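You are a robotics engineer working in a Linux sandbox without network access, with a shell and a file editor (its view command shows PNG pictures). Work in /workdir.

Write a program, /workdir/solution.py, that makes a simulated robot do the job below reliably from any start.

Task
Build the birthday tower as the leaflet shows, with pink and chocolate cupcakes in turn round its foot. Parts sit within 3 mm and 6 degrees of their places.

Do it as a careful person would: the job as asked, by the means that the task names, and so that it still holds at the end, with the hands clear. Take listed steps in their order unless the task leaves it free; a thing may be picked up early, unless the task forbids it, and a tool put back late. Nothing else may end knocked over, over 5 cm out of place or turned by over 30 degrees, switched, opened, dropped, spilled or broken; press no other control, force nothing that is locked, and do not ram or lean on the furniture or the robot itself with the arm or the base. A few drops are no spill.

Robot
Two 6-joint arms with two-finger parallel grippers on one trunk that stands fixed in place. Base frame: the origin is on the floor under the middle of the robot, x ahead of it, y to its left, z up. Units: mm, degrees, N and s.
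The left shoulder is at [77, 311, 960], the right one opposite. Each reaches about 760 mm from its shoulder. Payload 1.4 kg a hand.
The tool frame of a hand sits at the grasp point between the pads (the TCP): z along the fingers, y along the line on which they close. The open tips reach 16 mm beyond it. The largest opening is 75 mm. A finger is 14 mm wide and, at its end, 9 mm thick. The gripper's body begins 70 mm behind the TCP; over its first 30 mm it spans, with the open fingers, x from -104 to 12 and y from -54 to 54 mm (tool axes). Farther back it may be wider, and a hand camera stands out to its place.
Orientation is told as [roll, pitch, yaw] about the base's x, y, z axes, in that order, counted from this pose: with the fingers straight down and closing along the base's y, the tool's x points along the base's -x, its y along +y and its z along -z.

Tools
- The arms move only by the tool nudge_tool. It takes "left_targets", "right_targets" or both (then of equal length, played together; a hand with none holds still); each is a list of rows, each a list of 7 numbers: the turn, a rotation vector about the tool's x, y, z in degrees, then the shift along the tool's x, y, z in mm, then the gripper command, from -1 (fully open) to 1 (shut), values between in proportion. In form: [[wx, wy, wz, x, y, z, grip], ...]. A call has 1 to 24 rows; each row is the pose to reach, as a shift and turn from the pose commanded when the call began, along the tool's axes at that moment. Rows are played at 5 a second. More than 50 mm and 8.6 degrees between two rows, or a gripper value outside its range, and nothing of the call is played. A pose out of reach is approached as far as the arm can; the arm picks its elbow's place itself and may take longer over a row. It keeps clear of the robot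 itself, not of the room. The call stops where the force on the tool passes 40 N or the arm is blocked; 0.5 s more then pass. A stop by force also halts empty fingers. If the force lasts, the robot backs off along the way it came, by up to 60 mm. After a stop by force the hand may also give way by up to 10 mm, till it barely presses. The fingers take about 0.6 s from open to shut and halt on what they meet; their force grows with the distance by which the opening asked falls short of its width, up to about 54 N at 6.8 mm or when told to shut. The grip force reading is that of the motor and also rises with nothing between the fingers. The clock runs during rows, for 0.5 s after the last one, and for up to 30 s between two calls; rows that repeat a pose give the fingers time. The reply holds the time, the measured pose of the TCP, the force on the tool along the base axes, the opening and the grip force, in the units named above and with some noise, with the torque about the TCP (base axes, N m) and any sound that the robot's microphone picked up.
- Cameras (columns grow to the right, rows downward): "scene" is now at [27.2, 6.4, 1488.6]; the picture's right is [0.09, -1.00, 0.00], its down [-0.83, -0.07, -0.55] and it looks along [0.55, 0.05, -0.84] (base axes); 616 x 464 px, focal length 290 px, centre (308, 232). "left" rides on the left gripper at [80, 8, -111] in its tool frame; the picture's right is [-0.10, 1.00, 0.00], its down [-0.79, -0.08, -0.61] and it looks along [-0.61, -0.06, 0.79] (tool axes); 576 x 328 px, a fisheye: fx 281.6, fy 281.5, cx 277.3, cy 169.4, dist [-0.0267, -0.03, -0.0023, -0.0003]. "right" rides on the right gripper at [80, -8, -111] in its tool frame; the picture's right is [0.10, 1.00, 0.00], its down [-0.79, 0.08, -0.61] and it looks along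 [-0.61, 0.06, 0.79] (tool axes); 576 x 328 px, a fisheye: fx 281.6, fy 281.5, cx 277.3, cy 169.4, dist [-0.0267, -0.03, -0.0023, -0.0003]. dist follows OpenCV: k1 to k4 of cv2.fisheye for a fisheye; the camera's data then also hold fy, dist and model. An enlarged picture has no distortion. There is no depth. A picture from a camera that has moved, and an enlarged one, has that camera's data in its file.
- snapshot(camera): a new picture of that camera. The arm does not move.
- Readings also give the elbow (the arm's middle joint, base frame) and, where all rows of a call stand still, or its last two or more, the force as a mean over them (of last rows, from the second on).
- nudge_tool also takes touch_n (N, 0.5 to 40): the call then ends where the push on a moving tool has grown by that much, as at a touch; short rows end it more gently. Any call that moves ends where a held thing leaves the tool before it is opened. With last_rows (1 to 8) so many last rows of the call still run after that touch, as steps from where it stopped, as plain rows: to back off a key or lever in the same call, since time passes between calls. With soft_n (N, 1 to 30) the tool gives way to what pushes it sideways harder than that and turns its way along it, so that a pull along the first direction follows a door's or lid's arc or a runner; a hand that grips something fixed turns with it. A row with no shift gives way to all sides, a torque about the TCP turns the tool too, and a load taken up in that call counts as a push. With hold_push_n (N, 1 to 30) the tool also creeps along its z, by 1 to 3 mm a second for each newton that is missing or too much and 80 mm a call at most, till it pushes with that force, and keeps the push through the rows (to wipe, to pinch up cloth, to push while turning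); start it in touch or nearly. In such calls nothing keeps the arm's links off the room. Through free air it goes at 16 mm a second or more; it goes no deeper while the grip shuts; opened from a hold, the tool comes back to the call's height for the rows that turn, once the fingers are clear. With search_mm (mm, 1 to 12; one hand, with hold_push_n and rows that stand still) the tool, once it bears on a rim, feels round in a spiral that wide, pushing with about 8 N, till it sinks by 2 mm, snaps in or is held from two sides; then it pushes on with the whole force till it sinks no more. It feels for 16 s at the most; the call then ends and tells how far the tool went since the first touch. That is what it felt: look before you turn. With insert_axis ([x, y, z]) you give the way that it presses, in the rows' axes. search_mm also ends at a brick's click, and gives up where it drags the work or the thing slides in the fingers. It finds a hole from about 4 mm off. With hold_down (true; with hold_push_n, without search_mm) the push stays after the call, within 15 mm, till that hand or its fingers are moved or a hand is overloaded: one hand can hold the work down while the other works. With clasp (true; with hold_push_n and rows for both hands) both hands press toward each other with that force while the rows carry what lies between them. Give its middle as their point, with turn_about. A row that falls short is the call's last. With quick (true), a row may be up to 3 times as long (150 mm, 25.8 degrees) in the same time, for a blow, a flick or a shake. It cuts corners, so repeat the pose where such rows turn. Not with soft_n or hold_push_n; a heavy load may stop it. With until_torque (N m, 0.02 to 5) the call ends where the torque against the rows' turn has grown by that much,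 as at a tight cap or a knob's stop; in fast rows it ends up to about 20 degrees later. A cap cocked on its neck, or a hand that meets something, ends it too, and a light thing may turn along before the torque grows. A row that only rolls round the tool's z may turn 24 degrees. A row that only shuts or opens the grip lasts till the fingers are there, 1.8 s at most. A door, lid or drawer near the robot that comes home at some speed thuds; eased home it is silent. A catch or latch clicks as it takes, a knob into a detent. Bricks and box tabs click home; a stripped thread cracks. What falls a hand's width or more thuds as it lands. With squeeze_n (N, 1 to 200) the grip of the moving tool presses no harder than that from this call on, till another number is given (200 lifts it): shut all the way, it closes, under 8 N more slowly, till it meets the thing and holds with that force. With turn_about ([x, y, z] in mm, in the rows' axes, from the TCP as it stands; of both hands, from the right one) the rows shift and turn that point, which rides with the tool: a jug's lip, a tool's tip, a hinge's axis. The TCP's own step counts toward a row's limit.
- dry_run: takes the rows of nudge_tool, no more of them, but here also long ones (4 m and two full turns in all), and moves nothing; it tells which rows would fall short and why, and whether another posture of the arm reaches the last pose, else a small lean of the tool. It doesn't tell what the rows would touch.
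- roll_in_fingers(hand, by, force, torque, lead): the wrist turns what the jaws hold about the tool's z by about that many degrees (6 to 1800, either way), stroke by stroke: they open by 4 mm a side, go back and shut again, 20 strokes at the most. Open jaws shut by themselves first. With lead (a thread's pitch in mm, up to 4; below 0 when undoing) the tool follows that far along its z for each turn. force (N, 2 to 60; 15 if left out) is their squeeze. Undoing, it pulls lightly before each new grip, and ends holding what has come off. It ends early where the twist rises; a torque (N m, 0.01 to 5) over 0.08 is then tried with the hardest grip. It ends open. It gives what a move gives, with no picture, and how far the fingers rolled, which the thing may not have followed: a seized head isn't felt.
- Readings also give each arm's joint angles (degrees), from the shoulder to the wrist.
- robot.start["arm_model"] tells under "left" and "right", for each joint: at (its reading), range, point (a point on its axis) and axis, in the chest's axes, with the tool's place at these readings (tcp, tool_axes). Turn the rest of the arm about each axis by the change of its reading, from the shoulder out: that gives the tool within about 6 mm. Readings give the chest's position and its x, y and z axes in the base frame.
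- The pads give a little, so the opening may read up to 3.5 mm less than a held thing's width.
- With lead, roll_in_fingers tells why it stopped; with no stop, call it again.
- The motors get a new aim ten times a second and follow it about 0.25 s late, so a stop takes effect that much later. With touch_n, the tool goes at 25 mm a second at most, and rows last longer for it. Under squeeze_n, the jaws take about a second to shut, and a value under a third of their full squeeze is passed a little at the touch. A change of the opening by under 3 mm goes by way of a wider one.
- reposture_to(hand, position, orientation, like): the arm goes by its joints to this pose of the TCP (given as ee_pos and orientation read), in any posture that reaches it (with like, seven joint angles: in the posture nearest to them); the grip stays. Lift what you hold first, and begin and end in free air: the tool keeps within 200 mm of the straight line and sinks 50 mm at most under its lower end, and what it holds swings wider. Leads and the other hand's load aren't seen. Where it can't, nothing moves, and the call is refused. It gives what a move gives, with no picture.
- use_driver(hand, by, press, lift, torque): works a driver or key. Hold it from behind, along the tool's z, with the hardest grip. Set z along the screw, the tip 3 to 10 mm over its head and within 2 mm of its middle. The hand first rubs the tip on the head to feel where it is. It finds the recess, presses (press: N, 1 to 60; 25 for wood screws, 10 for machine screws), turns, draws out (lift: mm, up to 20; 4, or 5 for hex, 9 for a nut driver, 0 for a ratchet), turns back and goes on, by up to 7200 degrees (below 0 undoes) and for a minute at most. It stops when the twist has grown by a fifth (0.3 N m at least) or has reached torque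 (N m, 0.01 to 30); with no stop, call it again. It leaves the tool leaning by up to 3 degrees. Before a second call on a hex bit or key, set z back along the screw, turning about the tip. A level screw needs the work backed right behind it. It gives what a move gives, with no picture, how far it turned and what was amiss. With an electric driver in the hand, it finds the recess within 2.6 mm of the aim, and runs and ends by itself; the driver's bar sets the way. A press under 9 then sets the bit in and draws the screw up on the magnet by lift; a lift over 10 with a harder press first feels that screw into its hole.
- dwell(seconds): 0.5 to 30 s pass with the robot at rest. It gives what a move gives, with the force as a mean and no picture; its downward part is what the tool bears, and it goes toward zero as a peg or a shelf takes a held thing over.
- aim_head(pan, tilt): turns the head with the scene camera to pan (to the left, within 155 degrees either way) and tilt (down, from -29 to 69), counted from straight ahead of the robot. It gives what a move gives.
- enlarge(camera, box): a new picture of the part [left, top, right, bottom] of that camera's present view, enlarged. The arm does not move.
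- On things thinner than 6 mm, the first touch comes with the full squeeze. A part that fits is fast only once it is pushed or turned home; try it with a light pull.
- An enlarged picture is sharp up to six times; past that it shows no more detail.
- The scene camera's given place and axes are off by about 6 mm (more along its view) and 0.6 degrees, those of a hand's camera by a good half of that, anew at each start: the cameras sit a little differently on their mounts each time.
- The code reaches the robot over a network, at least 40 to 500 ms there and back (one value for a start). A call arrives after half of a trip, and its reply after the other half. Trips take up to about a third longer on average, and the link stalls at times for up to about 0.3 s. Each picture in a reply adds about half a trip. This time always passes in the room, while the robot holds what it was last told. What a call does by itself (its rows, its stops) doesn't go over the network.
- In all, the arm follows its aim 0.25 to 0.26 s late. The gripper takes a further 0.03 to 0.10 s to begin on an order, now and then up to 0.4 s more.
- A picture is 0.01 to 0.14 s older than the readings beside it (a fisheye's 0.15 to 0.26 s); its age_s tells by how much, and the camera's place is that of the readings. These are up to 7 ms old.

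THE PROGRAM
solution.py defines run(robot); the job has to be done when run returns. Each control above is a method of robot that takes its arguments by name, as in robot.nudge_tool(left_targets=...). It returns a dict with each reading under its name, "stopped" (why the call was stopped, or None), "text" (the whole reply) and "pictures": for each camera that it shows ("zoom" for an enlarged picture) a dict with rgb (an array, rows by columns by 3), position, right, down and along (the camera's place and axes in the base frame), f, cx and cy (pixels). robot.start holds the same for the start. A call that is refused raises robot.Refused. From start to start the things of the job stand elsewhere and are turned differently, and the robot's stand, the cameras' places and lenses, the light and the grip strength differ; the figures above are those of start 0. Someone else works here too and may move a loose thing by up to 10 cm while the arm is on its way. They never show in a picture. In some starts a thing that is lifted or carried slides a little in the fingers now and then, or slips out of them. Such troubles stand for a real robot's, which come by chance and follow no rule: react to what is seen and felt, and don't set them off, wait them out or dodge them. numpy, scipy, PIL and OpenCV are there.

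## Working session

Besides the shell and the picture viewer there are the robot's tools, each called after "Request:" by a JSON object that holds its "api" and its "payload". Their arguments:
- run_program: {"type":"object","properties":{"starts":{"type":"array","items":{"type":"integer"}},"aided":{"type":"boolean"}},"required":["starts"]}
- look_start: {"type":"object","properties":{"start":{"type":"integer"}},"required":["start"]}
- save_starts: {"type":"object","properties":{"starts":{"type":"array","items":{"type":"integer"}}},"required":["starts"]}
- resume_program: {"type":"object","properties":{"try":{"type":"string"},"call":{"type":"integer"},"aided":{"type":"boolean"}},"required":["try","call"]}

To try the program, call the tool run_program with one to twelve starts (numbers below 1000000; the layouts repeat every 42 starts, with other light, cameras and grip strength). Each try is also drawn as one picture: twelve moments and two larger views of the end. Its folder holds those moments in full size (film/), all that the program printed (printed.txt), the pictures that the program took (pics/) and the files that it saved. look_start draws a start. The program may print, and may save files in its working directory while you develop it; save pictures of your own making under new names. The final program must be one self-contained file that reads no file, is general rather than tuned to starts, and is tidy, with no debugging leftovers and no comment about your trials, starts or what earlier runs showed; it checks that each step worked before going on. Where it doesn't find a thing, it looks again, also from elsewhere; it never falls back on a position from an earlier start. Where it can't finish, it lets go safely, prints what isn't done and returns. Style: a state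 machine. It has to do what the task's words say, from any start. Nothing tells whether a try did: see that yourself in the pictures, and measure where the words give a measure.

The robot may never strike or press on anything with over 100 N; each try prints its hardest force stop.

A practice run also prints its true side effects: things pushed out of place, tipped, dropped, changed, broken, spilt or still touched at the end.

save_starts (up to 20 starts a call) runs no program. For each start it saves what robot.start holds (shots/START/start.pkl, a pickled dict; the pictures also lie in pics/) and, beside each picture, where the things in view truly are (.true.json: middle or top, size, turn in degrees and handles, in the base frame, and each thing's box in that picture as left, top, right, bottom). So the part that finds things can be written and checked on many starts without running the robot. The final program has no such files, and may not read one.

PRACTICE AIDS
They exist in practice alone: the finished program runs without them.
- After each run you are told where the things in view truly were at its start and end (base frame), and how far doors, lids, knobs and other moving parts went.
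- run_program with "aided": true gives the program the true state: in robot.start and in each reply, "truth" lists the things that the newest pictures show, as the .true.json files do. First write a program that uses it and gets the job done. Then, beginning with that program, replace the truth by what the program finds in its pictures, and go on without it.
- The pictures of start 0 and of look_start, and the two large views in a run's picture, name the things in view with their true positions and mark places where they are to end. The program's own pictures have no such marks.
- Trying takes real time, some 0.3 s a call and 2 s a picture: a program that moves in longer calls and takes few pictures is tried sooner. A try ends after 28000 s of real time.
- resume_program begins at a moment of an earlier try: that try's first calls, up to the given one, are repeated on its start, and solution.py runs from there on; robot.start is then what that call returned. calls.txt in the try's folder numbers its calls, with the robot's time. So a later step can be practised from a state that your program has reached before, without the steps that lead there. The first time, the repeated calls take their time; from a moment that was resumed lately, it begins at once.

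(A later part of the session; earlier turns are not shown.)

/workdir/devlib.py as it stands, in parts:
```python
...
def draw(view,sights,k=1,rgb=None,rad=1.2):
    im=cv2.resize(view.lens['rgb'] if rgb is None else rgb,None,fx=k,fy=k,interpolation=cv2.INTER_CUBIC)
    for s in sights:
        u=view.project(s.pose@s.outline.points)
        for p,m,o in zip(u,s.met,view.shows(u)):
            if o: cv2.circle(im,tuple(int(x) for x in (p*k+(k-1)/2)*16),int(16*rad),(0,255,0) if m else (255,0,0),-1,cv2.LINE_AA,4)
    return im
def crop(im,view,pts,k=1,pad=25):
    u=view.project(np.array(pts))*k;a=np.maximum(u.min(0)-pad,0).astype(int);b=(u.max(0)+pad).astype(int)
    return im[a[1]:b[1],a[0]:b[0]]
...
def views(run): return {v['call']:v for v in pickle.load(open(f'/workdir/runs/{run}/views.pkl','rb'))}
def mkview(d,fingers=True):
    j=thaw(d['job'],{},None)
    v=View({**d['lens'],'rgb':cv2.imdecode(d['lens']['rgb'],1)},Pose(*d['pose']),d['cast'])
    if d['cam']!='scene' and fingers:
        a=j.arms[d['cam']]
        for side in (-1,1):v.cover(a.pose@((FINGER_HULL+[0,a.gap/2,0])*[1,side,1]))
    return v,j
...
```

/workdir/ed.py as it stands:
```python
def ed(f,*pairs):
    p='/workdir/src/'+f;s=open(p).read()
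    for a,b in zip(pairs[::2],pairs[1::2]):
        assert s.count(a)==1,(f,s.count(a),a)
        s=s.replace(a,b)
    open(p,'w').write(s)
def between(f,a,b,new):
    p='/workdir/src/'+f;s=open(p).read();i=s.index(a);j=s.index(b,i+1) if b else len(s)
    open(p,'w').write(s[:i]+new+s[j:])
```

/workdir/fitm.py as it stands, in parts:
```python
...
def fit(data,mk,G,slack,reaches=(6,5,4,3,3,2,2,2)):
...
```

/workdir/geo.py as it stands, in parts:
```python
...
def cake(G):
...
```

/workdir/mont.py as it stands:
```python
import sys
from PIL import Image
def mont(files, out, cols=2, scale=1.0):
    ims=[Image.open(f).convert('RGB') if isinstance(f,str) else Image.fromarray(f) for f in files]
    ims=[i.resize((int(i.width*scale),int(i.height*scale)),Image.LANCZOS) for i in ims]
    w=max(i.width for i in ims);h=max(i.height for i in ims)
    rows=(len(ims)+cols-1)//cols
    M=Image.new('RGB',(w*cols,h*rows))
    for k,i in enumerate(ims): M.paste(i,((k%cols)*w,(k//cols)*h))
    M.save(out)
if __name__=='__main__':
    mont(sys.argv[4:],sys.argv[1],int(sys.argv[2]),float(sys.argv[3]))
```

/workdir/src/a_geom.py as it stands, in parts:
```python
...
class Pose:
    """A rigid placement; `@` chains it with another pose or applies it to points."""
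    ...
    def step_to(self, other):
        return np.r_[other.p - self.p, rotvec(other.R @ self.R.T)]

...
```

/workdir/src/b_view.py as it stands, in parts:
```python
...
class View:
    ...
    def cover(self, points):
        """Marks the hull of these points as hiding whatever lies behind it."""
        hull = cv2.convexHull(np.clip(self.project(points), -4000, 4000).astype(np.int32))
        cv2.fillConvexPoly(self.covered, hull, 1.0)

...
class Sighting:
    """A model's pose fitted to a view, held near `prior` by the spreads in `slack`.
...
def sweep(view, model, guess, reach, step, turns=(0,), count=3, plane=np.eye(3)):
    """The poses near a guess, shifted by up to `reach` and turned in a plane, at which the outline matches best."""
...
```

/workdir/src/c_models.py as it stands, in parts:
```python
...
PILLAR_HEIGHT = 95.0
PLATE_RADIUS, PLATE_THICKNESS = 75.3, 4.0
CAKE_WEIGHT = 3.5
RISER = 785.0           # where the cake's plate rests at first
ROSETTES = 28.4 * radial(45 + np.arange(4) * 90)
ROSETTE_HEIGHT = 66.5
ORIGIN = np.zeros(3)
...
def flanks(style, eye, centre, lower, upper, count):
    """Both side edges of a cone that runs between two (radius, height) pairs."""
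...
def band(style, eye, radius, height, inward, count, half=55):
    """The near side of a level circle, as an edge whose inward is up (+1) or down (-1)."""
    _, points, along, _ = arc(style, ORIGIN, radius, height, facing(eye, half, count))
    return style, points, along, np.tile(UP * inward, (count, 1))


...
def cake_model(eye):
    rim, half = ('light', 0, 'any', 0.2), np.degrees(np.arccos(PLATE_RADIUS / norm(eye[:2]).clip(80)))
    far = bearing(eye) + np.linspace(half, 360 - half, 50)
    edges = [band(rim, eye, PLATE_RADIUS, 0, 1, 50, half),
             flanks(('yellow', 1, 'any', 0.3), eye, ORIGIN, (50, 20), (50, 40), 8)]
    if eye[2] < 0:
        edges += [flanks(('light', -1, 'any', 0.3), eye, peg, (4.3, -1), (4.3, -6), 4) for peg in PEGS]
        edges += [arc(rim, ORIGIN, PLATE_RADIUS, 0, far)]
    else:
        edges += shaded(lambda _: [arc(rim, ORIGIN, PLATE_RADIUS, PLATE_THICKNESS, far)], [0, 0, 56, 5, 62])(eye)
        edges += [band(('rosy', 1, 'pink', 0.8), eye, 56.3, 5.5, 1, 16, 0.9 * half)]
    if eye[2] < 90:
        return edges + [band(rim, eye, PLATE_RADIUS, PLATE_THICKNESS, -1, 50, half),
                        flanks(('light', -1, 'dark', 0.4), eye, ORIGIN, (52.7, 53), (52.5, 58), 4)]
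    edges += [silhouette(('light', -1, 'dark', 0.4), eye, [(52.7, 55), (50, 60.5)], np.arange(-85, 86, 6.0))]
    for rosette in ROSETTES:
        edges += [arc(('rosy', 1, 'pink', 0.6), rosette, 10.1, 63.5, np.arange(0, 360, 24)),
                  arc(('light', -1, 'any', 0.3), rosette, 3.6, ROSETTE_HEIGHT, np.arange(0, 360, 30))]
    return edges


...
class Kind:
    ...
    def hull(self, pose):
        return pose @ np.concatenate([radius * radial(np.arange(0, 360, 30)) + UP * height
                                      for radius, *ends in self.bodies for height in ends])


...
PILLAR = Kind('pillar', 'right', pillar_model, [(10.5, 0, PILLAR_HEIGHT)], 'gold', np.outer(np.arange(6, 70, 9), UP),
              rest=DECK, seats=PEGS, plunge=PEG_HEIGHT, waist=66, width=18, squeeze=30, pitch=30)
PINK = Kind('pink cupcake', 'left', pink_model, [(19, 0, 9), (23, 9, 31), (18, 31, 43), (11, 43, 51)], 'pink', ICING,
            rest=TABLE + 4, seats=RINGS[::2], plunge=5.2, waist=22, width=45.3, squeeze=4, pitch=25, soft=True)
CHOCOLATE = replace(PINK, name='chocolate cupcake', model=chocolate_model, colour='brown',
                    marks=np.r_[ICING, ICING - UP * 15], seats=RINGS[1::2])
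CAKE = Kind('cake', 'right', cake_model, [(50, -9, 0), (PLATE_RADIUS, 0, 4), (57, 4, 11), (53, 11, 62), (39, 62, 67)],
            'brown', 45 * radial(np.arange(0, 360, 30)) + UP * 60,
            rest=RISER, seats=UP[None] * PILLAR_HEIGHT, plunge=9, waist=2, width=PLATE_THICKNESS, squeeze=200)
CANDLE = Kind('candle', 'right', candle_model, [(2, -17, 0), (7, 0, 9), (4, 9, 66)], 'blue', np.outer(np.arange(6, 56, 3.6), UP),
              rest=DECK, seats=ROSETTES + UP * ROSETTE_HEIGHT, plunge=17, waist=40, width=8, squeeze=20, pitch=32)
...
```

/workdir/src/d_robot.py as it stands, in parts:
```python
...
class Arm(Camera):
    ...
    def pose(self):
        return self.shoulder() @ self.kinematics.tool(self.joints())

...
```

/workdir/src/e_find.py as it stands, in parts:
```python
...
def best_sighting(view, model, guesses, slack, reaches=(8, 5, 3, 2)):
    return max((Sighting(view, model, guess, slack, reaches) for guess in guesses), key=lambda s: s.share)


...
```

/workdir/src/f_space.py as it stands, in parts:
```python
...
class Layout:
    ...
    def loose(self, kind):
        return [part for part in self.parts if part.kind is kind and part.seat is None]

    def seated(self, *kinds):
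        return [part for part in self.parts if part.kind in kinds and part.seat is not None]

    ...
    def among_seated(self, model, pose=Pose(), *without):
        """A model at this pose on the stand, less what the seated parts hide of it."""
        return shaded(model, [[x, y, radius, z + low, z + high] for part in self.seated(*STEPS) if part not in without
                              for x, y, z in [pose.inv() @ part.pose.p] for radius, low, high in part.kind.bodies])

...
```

```bash
cd /workdir; export OMP_NUM_THREADS=1; sed -i 's/^print(\[t for.*//' fitm.py; cat > t2.py <<'E'
from ed import *
ed('c_models.py',"75.3, 4.0","74.9, 4.3","ROSETTES = 28.4 *","ROSETTES = 28.2 *","ROSETTE_HEIGHT = 66.5","ROSETTE_HEIGHT = 67.0",
"(50, 20), (50, 40), 8","(49.6, 20), (49.6, 40), 8","eye, 56.3, 5.5, 1, 16","eye, 53.9, 7.4, 1, 16",
"(52.7, 53), (52.5, 58), 4","(50.5, 53), (50.2, 58), 4","[(52.7, 55), (50, 60.5)]","[(50.2, 59.5), (48, 62.7)]","rosette, 10.1, 63.5","rosette, 10.5, 64.4","rosette, 3.6, ROSETTE","rosette, 3.85, ROSETTE")
E
python t2.py; cat > t1.py <<'E'
from devlib import *
from fitm import fit
V=views('028_start2')
def candle(G):
    def m(eye):
        stripe, holder = ('blue', 1, 'blue', 0.15), ('yellow', -1, 'white', 0.25)
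        heights = G['h0'] + G['p'] * np.arange(8)+G['alt']*(-1)**np.arange(8)
        edges = [flanks(('blue', 1, 'cool', 0.2), eye, ORIGIN, (G['r'], low), (G['r'], low + 5.5), 3) for low in heights[::2]]
        edges += [band(stripe, eye, G['r'], heights[k], (-1) ** k, 5) for k in range(7)]
        return edges + [flanks(holder, eye, ORIGIN, (G['R'], 2), (G['R'], 8), 3), band(('light', 0, 'any', 0.25), eye, G['Rb'], 0, 1, 5)]
    return m
D=[];ims=[]
for c in (415,426,433,437,447,457,463,467,475,478,482):
    v,j=mkview(V[c]);L=j.layout;cake=L.seated(CAKE)[0]
    if j.held:v.cover(CANDLE.hull(j.arm.pose@j.held))
    S=Sighting(v,L.among_seated(cake_model,cake.pose,*L.seated(PILLAR,PINK,CHOCOLATE,CAKE)),L.pose(cake),[3,3,2,.4,.4,3],(12,8,5,3,2))
    for p in L.seated(CANDLE):
        P=S.pose@Pose(CANDLE.seats[p.seat]);T=Sighting(v,candle_model,P,[5,5,5,2,2,1],(12,8,5,3,2))
        print(c,round(S.share,2),p.seat,round(T.share,2),P.step_to(T.pose))
        if T.share>.7:D.append((v,P,lambda m:m))
        if c in(415,482) and p is L.seated(CANDLE)[-1]:ims.append(crop(draw(v,[T],4),v,CANDLE.hull(P),4))
fit(D,candle,dict(h0=8.4,p=7.18,alt=0,r=4,R=7,Rb=6.1),[.5,.5,.2,1,1,.5],(8,8,6,5,4,3,3,2,2))
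D=[]
for c in (401,418,440,470):
    v,j=mkview(V[c]);L=j.layout
    for p in L.loose(CANDLE):
        S=best_sighting(v,candle_model,sweep(v,candle_model,p.pose,8,1.5),[8,8,8,.2,.2,1]);print(c,round(S.share,2),p.pose.step_to(S.pose))
        if c==401 and p is j.part:ims.append(crop(draw(v,[S],4),v,CANDLE.hull(p.pose),4))
mont(ims,'tmp/a.png',3)
E
python t1.py
```

```text
415 0.86 2 0.89 [ 2.2   2.24 -1.24  0.82 -0.31  0.  ]
426 0.9 2 0.81 [ 3.31  1.74 -1.87 -0.03 -0.28 -0.  ]
433 0.79 2 0.73 [ 3.22  2.08 -1.17  0.31 -0.16 -0.  ]
437 0.87 2 0.79 [ 3.84  1.72 -1.91 -0.32 -0.63 -0.  ]
437 0.87 3 0.87 [ 2.95  2.95 -1.45  0.34 -0.88  0.  ]
447 0.83 2 0.71 [ 0.69  0.14 -0.55  0.01 -0.46 -0.  ]
447 0.83 3 0.81 [ 1.79  4.04 -1.39  0.83 -0.28 -0.  ]
457 0.82 2 0.56 [-0.69 -1.48  0.57 -0.34  0.16  0.  ]
457 0.82 3 0.86 [ 2.13  4.37 -1.47  0.21 -0.18 -0.  ]
463 0.8 2 0.29 [-0.5  -0.04 -0.46 -0.01  0.05 -0.  ]
463 0.8 3 0.83 [ 2.16  4.98 -1.38  0.3   0.11  0.  ]
467 0.85 2 0.74 [ 2.94  2.6  -1.43  0.25 -0.86 -0.  ]
467 0.85 3 0.84 [ 2.02  3.53 -0.83  1.02 -0.64  0.  ]
467 0.85 1 0.84 [ 2.8   2.7  -2.17  0.06 -0.29 -0.  ]
475 0.85 2 0.76 [ 3.71  2.23 -1.67 -0.11 -0.83 -0.  ]
475 0.85 3 0.92 [ 1.73  1.89 -0.84  0.35 -1.03  0.  ]
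475 0.85 1 0.81 [ 2.92  1.56 -1.86  0.21 -0.25 -0.  ]
478 0.8 2 0.59 [-1.84 -0.43  0.59 -0.29  0.14  0.  ]
478 0.8 3 0.29 [-0.06 -0.39 -0.6   0.01  0.03  0.  ]
478 0.8 1 0.82 [ 3.52  1.64 -1.36 -0.34 -0.36 -0.  ]
482 0.87 2 0.64 [ 3.15  1.62 -0.91 -0.01 -0.95 -0.  ]
482 0.87 3 0.81 [ 2.29  2.99 -0.62  0.97 -0.48  0.  ]
482 0.87 1 0.76 [ 3.05  1.68 -1.63 -0.26 -0.57 -0.  ]
482 0.87 0 0.87 [ 1.29  1.58 -0.45  0.4  -0.63 -0.  ]
{'h0': 9.01, 'p': 6.99, 'alt': 0.34, 'r': 3.71, 'R': 7.09, 'Rb': 7.04} [0.93 0.96 0.94 0.94 0.97 0.96 0.99 0.99 0.94 0.92 0.97 0.93 0.93 0.96 0.91 0.94 0.85 0.93 0.9 ]
[-0.17 -0.12 -0.04] [-0.2  -0.07 -0.06] [-0.16 -0.06 -0.09] [-0.1  -0.16 -0.04] [0.01 0.27 0.04] [-0.07 -0.16 -0.05] [0.01 0.28 0.06] [0.   0.21 0.05] [-0.03  0.21  0.06] [ 0.06 -0.08 -0.01] [0.03 0.24 0.06] [-0.24 -0.1  -0.04] [-0.07 -0.06 -0.03] [-0.04  0.19  0.03] [-0.27 -0.03 -0.05] [ 0.   -0.01 -0.03] [0.17 0.37 0.1 ] [-0.16  0.11 -0.01] [-0.2   0.3   0.02]
401 0.84 [ 1.55  1.71 -1.71 -0.01  0.    0.  ]
401 0.87 [ 1.66  3.15 -1.92 -0.02 -0.02  0.  ]
401 0.79 [ 1.82  0.36 -1.73 -0.05  0.   -0.  ]
401 0.74 [ 1.95 -1.37 -1.71 -0.    0.01  0.  ]
418 0.87 [ 0.36  2.88 -2.85  0.03  0.02  0.  ]
418 0.73 [ 0.61  0.52 -2.83 -0.01  0.02  0.  ]
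418 0.0 [-1.5 -7.5  0.   0.   0.   0. ]
440 0.81 [ 1.08  1.63 -2.8   0.04  0.01 -0.  ]
440 0.73 [ 1.05  0.33 -2.79 -0.05  0.01 -0.  ]
470 0.77 [ 1.13  0.85 -3.02  0.01  0.01  0.  ]
```

View /workdir/tmp/a.png

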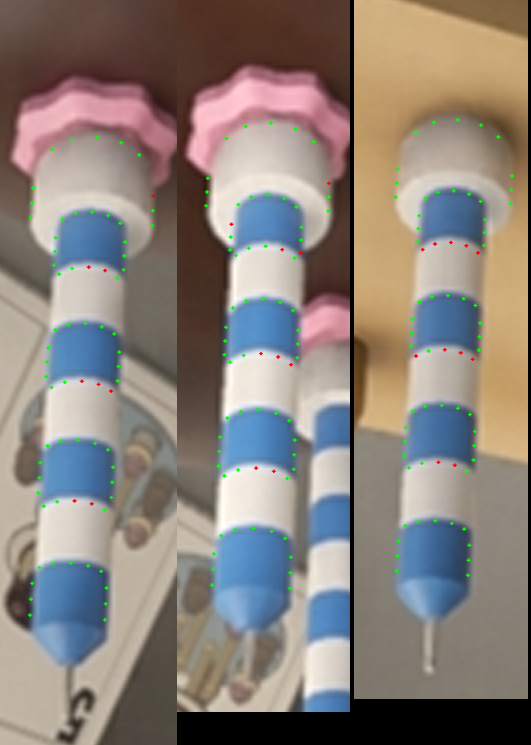

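```bash
cd /workdir; ls; wc -l src/*; cat mk.sh; cat src/a_geom.py src/b_view.py
```

```text
__pycache__
dev.py
devlib.py
ed.py
fit0.py
fitm.py
geo.py
mk.sh
mont.py
old
pics
runs
shots
solution.py
src
start0
t1.py
t2.py
t3.py
tmp
  168 src/a_geom.py
  184 src/b_view.py
   74 src/base0.py
  230 src/c_models.py
  255 src/d_robot.py
   51 src/e_find.py
  190 src/f_space.py
  468 src/g_job.py
   18 src/x_cal.py
   75 src/x_dev.py
   60 src/x_exp1.py
   14 src/x_exp2.py
   42 src/x_fric.py
    6 src/x_skip.py
    1 src/x_t.py
 1836 total
cd /workdir && cat src/[a-k]_*.py src/x_dev.py $1 > solution.py && python -m py_compile solution.py && python -m pyflakes solution.py 2>/dev/null | grep -v -e redefinition -e experiment
"""Builds the birthday tower: pillars, cupcakes, cake and candles.

Every thing is found by fitting the outline of its model to a picture. The stand doubles as the
gauge on which each arm learns where its hand truly is. Units are mm, degrees, N and s.
"""
from dataclasses import dataclass, replace
from functools import cache
from itertools import product

import cv2
import numpy as np
from scipy.spatial.transform import Rotation


# ---------------------------------------------------------------- geometry

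UP = np.array([0.0, 0.0, 1.0])
FINGERS_DOWN = np.diag([-1.0, 1.0, -1.0])
norm = np.linalg.norm


def rot(vector):
    return cv2.Rodrigues(np.radians(np.asarray(vector, float)))[0]


def rotvec(matrix):
    return Rotation.from_matrix(matrix).as_rotvec(degrees=True)


def wrap(angle, period=360.0):
    return (angle + period / 2) % period - period / 2


def radial(angle):
    """Level unit vectors at the given bearings."""
    a = np.radians(np.asarray(angle, float))
    return np.stack([np.cos(a), np.sin(a), 0 * a], -1)


def bearing(vector):
    return np.degrees(np.arctan2(vector[..., 1], vector[..., 0]))


def lean(heading, pitch, roll=0.0):
    """The hand faces `heading` and its fingers swing forward from straight down by `pitch`."""
    return rot(UP * heading) @ rot([0, -pitch, 0]) @ FINGERS_DOWN @ rot(UP * roll)


class Pose:
    """A rigid placement; `@` chains it with another pose or applies it to points."""

    def __init__(self, p=(0, 0, 0), R=None):
        self.p = np.array(p, float)
        self.R = np.eye(3) if R is None else np.array(R, float)

    def __matmul__(self, other):
        if isinstance(other, Pose):
            return Pose(self.p + self.R @ other.p, self.R @ other.R)
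        return np.asarray(other, float) @ self.R.T + self.p

    def __add__(self, shift):
        return Pose(self.p + shift, self.R)

    def inv(self):
        return Pose(-self.R.T @ self.p, self.R.T)

    def moved(self, step):
        """Shifted by step[:3] and turned about its own origin by step[3:], in outer axes."""
        return Pose(self.p + step[:3], rot(step[3:]) @ self.R)

    def step_to(self, other):
        return np.r_[other.p - self.p, rotvec(other.R @ self.R.T)]

    @property
    def yaw(self):
        return bearing(self.R[:, 0])

    @property
    def tilt(self):
        return np.degrees(np.arccos(np.clip(self.R[2, 2], -1, 1)))


def between(start, goal, shares):
    """Positions and orientations along the straight way from one pose to another."""
    steps = np.outer(shares, start.step_to(goal))
    return start.p + steps[:, :3], Rotation.from_rotvec(steps[:, 3:], degrees=True).as_matrix() @ start.R


def swing(axis):
    """The least rotation that brings this unit vector upright."""
    across = np.cross(axis, UP)
    return rot(across / (norm(across) + 1e-9) * np.degrees(np.arctan2(norm(across), axis[2])))


def upright(x, y, z, yaw=0.0):
    return Pose([x, y, z], rot(UP * yaw))


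class Kinematics:
    """A turning base, three parallel joints and a two-joint wrist."""

    JOINTS = [0, 1, 3, 4, 5, 6]
    HOME = np.array([0.0, 0.0, 90.0, 90.0, 90.0, 0.0])

    def __init__(self, model, chest):
        self.zero = np.array(model['at'])[self.JOINTS]
        self.limits = np.array(model['range'])[self.JOINTS]
        self.points = np.array(model['point'])[self.JOINTS] + chest
        self.axes = np.array(model['axis'])[self.JOINTS]
        self.axes /= norm(self.axes, axis=1)[:, None]
        self.tip = Pose(np.array(model['tcp']) + chest,
                        Rotation.from_matrix(np.array(model['tool_axes']).T).as_matrix())
        # Restate the chain at HOME, where all its axes lie along those of the base.
        self.tip, self.points, axes = self.chain(self.HOME)
        self.tip.R, self.axes, self.zero = np.round(self.tip.R), np.round(axes), self.HOME
        self.base = self.points[0]
        self.points[1:, 1] = self.base[1]
        self.points[4:] = [self.points[5, 0], self.base[1], self.points[4, 2]]
        self.wrist = self.tip.inv() @ self.points[5]
        self.signs = self.axes[range(6), [2, 1, 1, 1, 0, 2]]

    def chain(self, q):
        """The tool's pose, and a point and the direction of each joint's axis."""
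        link, points, axes = Pose(), [], []
        for point, axis, angle in zip(self.points, self.axes, q - self.zero):
            points.append(link @ point)
            axes.append(link.R @ axis)
            turn = rot(axis * angle)
            link = link @ Pose(point - turn @ point, turn)
        return link @ self.tip, np.array(points), np.array(axes)

    def tool(self, q):
        return self.chain(q)[0]

    def solve(self, p, R):
        """Joint angles for arrays of tool poses, and the degrees left to the nearest limit."""
        wrist = p + R @ self.wrist - self.base
        turn = np.arctan2(wrist[..., 1], wrist[..., 0])
        c, s, D = np.cos(turn)[..., None], np.sin(turn)[..., None], R @ self.tip.R.T
        ahead, aside = c * D[..., 0, :] + s * D[..., 1, :], c * D[..., 1, :] - s * D[..., 0, :]
        pitch = np.arctan2(ahead[..., 2], D[..., 2, 2])
        side = -np.arcsin(np.clip(aside[..., 2], -1, 1))
        roll = np.arctan2(aside[..., 0], aside[..., 1])
        # In the arm's plane a point is the complex number up + 1j * ahead.
        flat = (self.points - self.base) @ [1j, 0, 1]
        upper, fore, hand = np.diff(flat[1:5])
        span = wrist[..., 2] + 1j * norm(wrist[..., :2], axis=-1) - hand * np.exp(1j * pitch) - flat[1]
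        cosine = (abs(span) ** 2 - abs(upper) ** 2 - abs(fore) ** 2) / (2 * abs(upper * fore))
        bend = np.degrees(np.arccos(np.clip(cosine, -1, 1)))
        elbow = np.radians(bend) - np.angle(fore / upper)
        shoulder = np.angle(span / (upper + fore * np.exp(1j * elbow)))
        turns = np.stack([turn, shoulder, elbow, pitch - shoulder - elbow, side, roll], -1)
        q = self.zero + self.signs * wrap(np.degrees(turns))
        room = np.minimum(q - self.limits[:, 0], self.limits[:, 1] - q).min(-1)
        return q, np.minimum(room, np.where(cosine < 1, bend - 16, -16 - 100 * (cosine - 1)))

    def wrist_points(self, joints, p, R):
        """The middles of the two bulky wrist motors."""
        turns = (joints - self.zero) * self.signs
        ahead, pitch = radial(turns[..., 0]), np.radians(turns[..., 1:4].sum(-1))[..., None]
        top, back = ahead * np.cos(pitch) - UP * np.sin(pitch), ahead * np.sin(pitch) + UP * np.cos(pitch)
        wrist = p + R @ self.wrist
        return np.stack([wrist + 55 * top, wrist + norm(self.points[4] - self.points[3]) * back], -2)

    def joints(self, pose):
        return self.solve(pose.p, pose.R)[0]


# ---------------------------------------------------------------- pictures

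def ramp(value, low, high):
    return np.clip((value - low) / (high - low), 0, 1)


def sample(image, pixels):
    flat = pixels.reshape(-1, 2).astype(np.float32)
    grid = np.resize(flat, (len(flat) // 1024 + 1, 1024, 2))
    values = cv2.remap(image, grid, None, cv2.INTER_LINEAR, borderMode=cv2.BORDER_REPLICATE)
    return values.ravel()[:len(flat)].reshape(pixels.shape[:-1])


def camera_pose(picture):
    axes = np.array([picture['right'], picture['down'], picture['along']]).T
    return Pose(picture['position'], Rotation.from_matrix(axes).as_matrix())


def colour_cast(picture):
    """The mean tint of a wide picture, most of which shows grey furniture and floor."""
    pixels = cv2.blur(picture['rgb'].astype(np.float32), (5, 5))[::4, ::4].reshape(-1, 3)
    pixels = pixels[(pixels.min(1) > 50) & (pixels.max(1) < 240)]
    return np.median(pixels / pixels.mean(1, keepdims=True), 0)


def to_pixels(lens, points):
    flat = points[..., :2] / np.maximum(points[..., 2:], 1)
    if lens.get('model') == 'fisheye':
        reach = norm(flat, axis=-1, keepdims=True) + 1e-9
        angle = np.arctan(reach)
        flat = flat / reach * angle * np.polyval([*lens['dist'][::-1], 1], angle ** 2)
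    return flat * lens['f'] + [lens['cx'] - 0.5, lens['cy'] - 0.5]


class View:
    """A picture from a known place, as maps of lightness, of tints and of the things' colours."""

    CONTRAST = {'light': 0.08, 'blue': 0.04, 'yellow': 0.05, 'rosy': 0.025}

    def __init__(self, picture, pose, cast):
        self.lens, self.pose = picture, pose
        image = cv2.GaussianBlur(picture['rgb'].astype(np.float32), (0, 0), 0.8) / cast
        r, g, b = cv2.split(image)
        mean, red = (r + g + b) / 3, (r - g) / (r + g + 20)
        blue, yellow = (b - r) / (b + r + 20), (g - b) / (g + b + 20)
        rosy = (r + b - 2 * g) / (r + b + 2 * g + 40)
        self.tints = {'light': np.log(mean + 12), 'blue': blue, 'yellow': yellow, 'rosy': rosy}
        self.colours = {
            'any': np.ones_like(mean),
            'cool': ramp(blue, -0.03, 0.02),
            'blue': ramp(blue, 0.06, 0.14),
            'gold': ramp(yellow, 0.25, 0.38),
            'warm': ramp(-blue, 0.06, 0.12),
            'pink': ramp(rosy, 0.035, 0.07) * ramp(red, 0.05, 0.1) * ramp(yellow, 0.03, -0.01),
            'brown': ramp(red, 0.04, 0.09) * ramp(rosy, 0.0, 0.02) * ramp(yellow, -0.02, 0.02)
                     * ramp(yellow, 0.3, 0.2) * ramp(mean, 130, 95),
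            'white': ramp(np.hypot(blue, rosy), 0.17, 0.1) * ramp(mean, 70, 110),
            'dark': ramp(mean, 130, 100) * ramp(abs(blue), 0.3, 0.2),
        }
        self.covered = np.zeros_like(mean)

    def project(self, points):
        return to_pixels(self.lens, (points - self.pose.p) @ self.pose.R)

    def cover(self, points):
        """Marks the hull of these points as hiding whatever lies behind it."""
        hull = cv2.convexHull(np.clip(self.project(points), -4000, 4000).astype(np.int32))
        cv2.fillConvexPoly(self.covered, hull, 1.0)

    def shows(self, pixels):
        height, width = self.covered.shape
        inside = (pixels > 3).all(-1) & (pixels < [width - 4, height - 4]).all(-1)
        return inside & (sample(self.covered, pixels) < 0.5)

    def scale(self, point):
        """Pixels to a millimetre at this point."""
        return self.lens['f'] / max((point - self.pose.p) @ self.pose.R[:, 2], 60)


class Outline:
    """Points on a model's edges as one camera sees them.

    An edge's style is (tint, sign, colour, roughness): going inward the tint rises (+1), falls
    (-1) or does either (0), just inside lies that colour, and it strays by so many millimetres.
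    """

    def __init__(self, view, model, pose):
        edges = model(pose.inv() @ view.pose.p)
        self.view = view
        self.points, along, inward = (np.concatenate([e[i] for e in edges]) for i in (1, 2, 3))
        self.styles = list(dict.fromkeys(e[0] for e in edges))
        self.style = np.repeat([self.styles.index(e[0]) for e in edges], [len(e[1]) for e in edges])
        self.stray = np.maximum(np.array([s[3] for s in self.styles])[self.style] * view.scale(pose.p), 0.7)
        self.pixels = view.project(pose @ self.points)
        self.along = view.project(pose @ (self.points + 0.1 * along)) - self.pixels
        self.along /= norm(self.along, axis=1)[:, None] + 1e-9
        across = self.along[:, ::-1] * [-1, 1]
        inside = view.project(pose @ (self.points + 0.1 * inward)) - self.pixels
        self.normals = across * np.where((across * inside).sum(1) < 0, -1, 1)[:, None]

    def match(self, clouds, spread):
        """For each placement of its points, the share of the outline with an edge within `spread` px."""
        pixels = self.view.project(clouds)
        shown, met = self.view.shows(pixels), np.zeros(pixels.shape[:2])
        for index, (tint, sign, colour, _) in enumerate(self.styles):
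            chosen = self.style == index
            offset = self.normals[chosen] * (spread + self.stray[chosen, None])
            inside, outside = pixels[:, chosen] + offset, pixels[:, chosen] - offset
            rise = (sample(self.view.tints[tint], inside) - sample(self.view.tints[tint], outside)) / View.CONTRAST[tint]
            met[:, chosen] = ramp(sign * rise if sign else abs(rise), 0.4, 1.5) * sample(self.view.colours[colour], inside)
        return (met * shown).sum(1) / np.maximum(shown.sum(1), 0.3 * len(self.points))

    def trace(self, reach):
        """The pixel of the best edge within `reach` px of each point, and its weight."""
        steps = np.arange(-reach - 3, reach + 4.0)
        lines = self.pixels[:, None] + self.normals[:, None] * steps[:, None]
        rise, gate = np.zeros((2, len(lines), len(steps) - 2))
        for index, (tint, sign, colour, _) in enumerate(self.styles):
            chosen = self.style == index
            profile = sum(sample(self.view.tints[tint], lines[chosen] + side * self.along[chosen, None])
                          for side in (-1.2, 0, 1.2)) / (3 * View.CONTRAST[tint])
            slope = profile[:, 2:] - profile[:, :-2]
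            rise[chosen] = sign * slope if sign else abs(slope)
            gate[chosen] = sample(self.view.colours[colour], lines[chosen, 2:] + 1.5 * self.normals[chosen, None])
        peaks = (rise[:, 1:-1] >= rise[:, 2:]) & (rise[:, 1:-1] > rise[:, :-2]) & (gate[:, 1:-1] > 0.3)
        score = peaks * np.sqrt(np.maximum(rise[:, 1:-1], 0)) * np.exp(-(steps[2:-2] / reach) ** 2 / 2)
        row, best = np.arange(len(lines)), score.argmax(1)
        before, top, after = (rise[row, best + k] for k in range(3))
        offset = steps[best + 2] + np.clip((before - after) / 2 / np.minimum(before - 2 * top + after, -1e-9), -0.5, 0.5)
        weight = np.minimum(top, 1) * (top > 0.3) * (score[row, best] > 0) * self.view.shows(self.pixels)
        return self.pixels + self.normals * offset[:, None], weight


class Sighting:
    """A model's pose fitted to a view, held near `prior` by the spreads in `slack`.

    `share` tells how much of the visible outline lies on edges, `information` how firmly the
    picture alone fixes the pose.
    """

    def __init__(self, view, model, pose, slack, reaches=(8, 5, 3, 2), prior=None):
        prior = prior or pose
        stiffness = np.diag(np.asarray(slack, float) ** -2) if np.ndim(slack) == 1 else np.linalg.inv(slack)
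        for reach in reaches:
            outline = Outline(view, model, pose)
            found, strength = outline.trace(max(reach, int(2 * outline.stray.max())))
            for narrowing in 0.7 ** np.arange(4):
                points = pose @ outline.points
                pixels = view.project(points)
                miss = ((found - pixels) * outline.normals).sum(1)
                slope = np.stack([((view.project(points + d) - pixels) * outline.normals).sum(1)
                                  for d in np.eye(3) * 0.01], 1) / 0.01
                slope = np.c_[slope, np.radians(np.cross(points - pose.p, slope))]
                width = np.maximum(outline.stray, 0.45 * reach * narrowing)
                weight = strength * (0.7 / outline.stray) / (1 + (miss / width) ** 2) ** 2
                self.information = slope.T @ (slope * weight[:, None])
                pull = slope.T @ (weight * miss) + stiffness @ pose.step_to(prior)
                pose = pose.moved(np.linalg.solve(self.information + stiffness, pull))
        self.pose, self.outline, self.miss = pose, outline, miss
        self.met = (abs(miss) < 1.9 * outline.stray) & (strength > 0)
        self.share = self.met.sum() / max(view.shows(outline.pixels).sum(), 0.2 * len(miss))


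def grid(reach, step):
    """Level shifts that fill a disc."""
    ticks = np.arange(-(reach // step), reach // step + 1) * step
    shifts = np.stack([*np.meshgrid(ticks, ticks), np.zeros((len(ticks),) * 2)], -1).reshape(-1, 3)
    return shifts[norm(shifts, axis=1) <= reach]


def sweep(view, model, guess, reach, step, turns=(0,), count=3, plane=np.eye(3)):
    """The poses near a guess, shifted by up to `reach` and turned in a plane, at which the outline matches best."""
    shifts, ranked = grid(reach, step) @ plane.T, []
    for turn in turns:
        pose = guess.moved(np.r_[0, 0, 0, plane[:, 2] * turn])
        outline = Outline(view, model, pose)
        scores = outline.match(pose @ outline.points + shifts[:, None], 0.5 * step * view.scale(guess.p) + 0.8)
        for _ in range(count):
            best = scores.argmax()
            ranked.append((scores[best], pose + shifts[best]))
            scores[norm(shifts - shifts[best], axis=1) < 2.5 * step] = 0
    return [pose for _, pose in sorted(ranked, key=lambda entry: -entry[0])[:count]]
```

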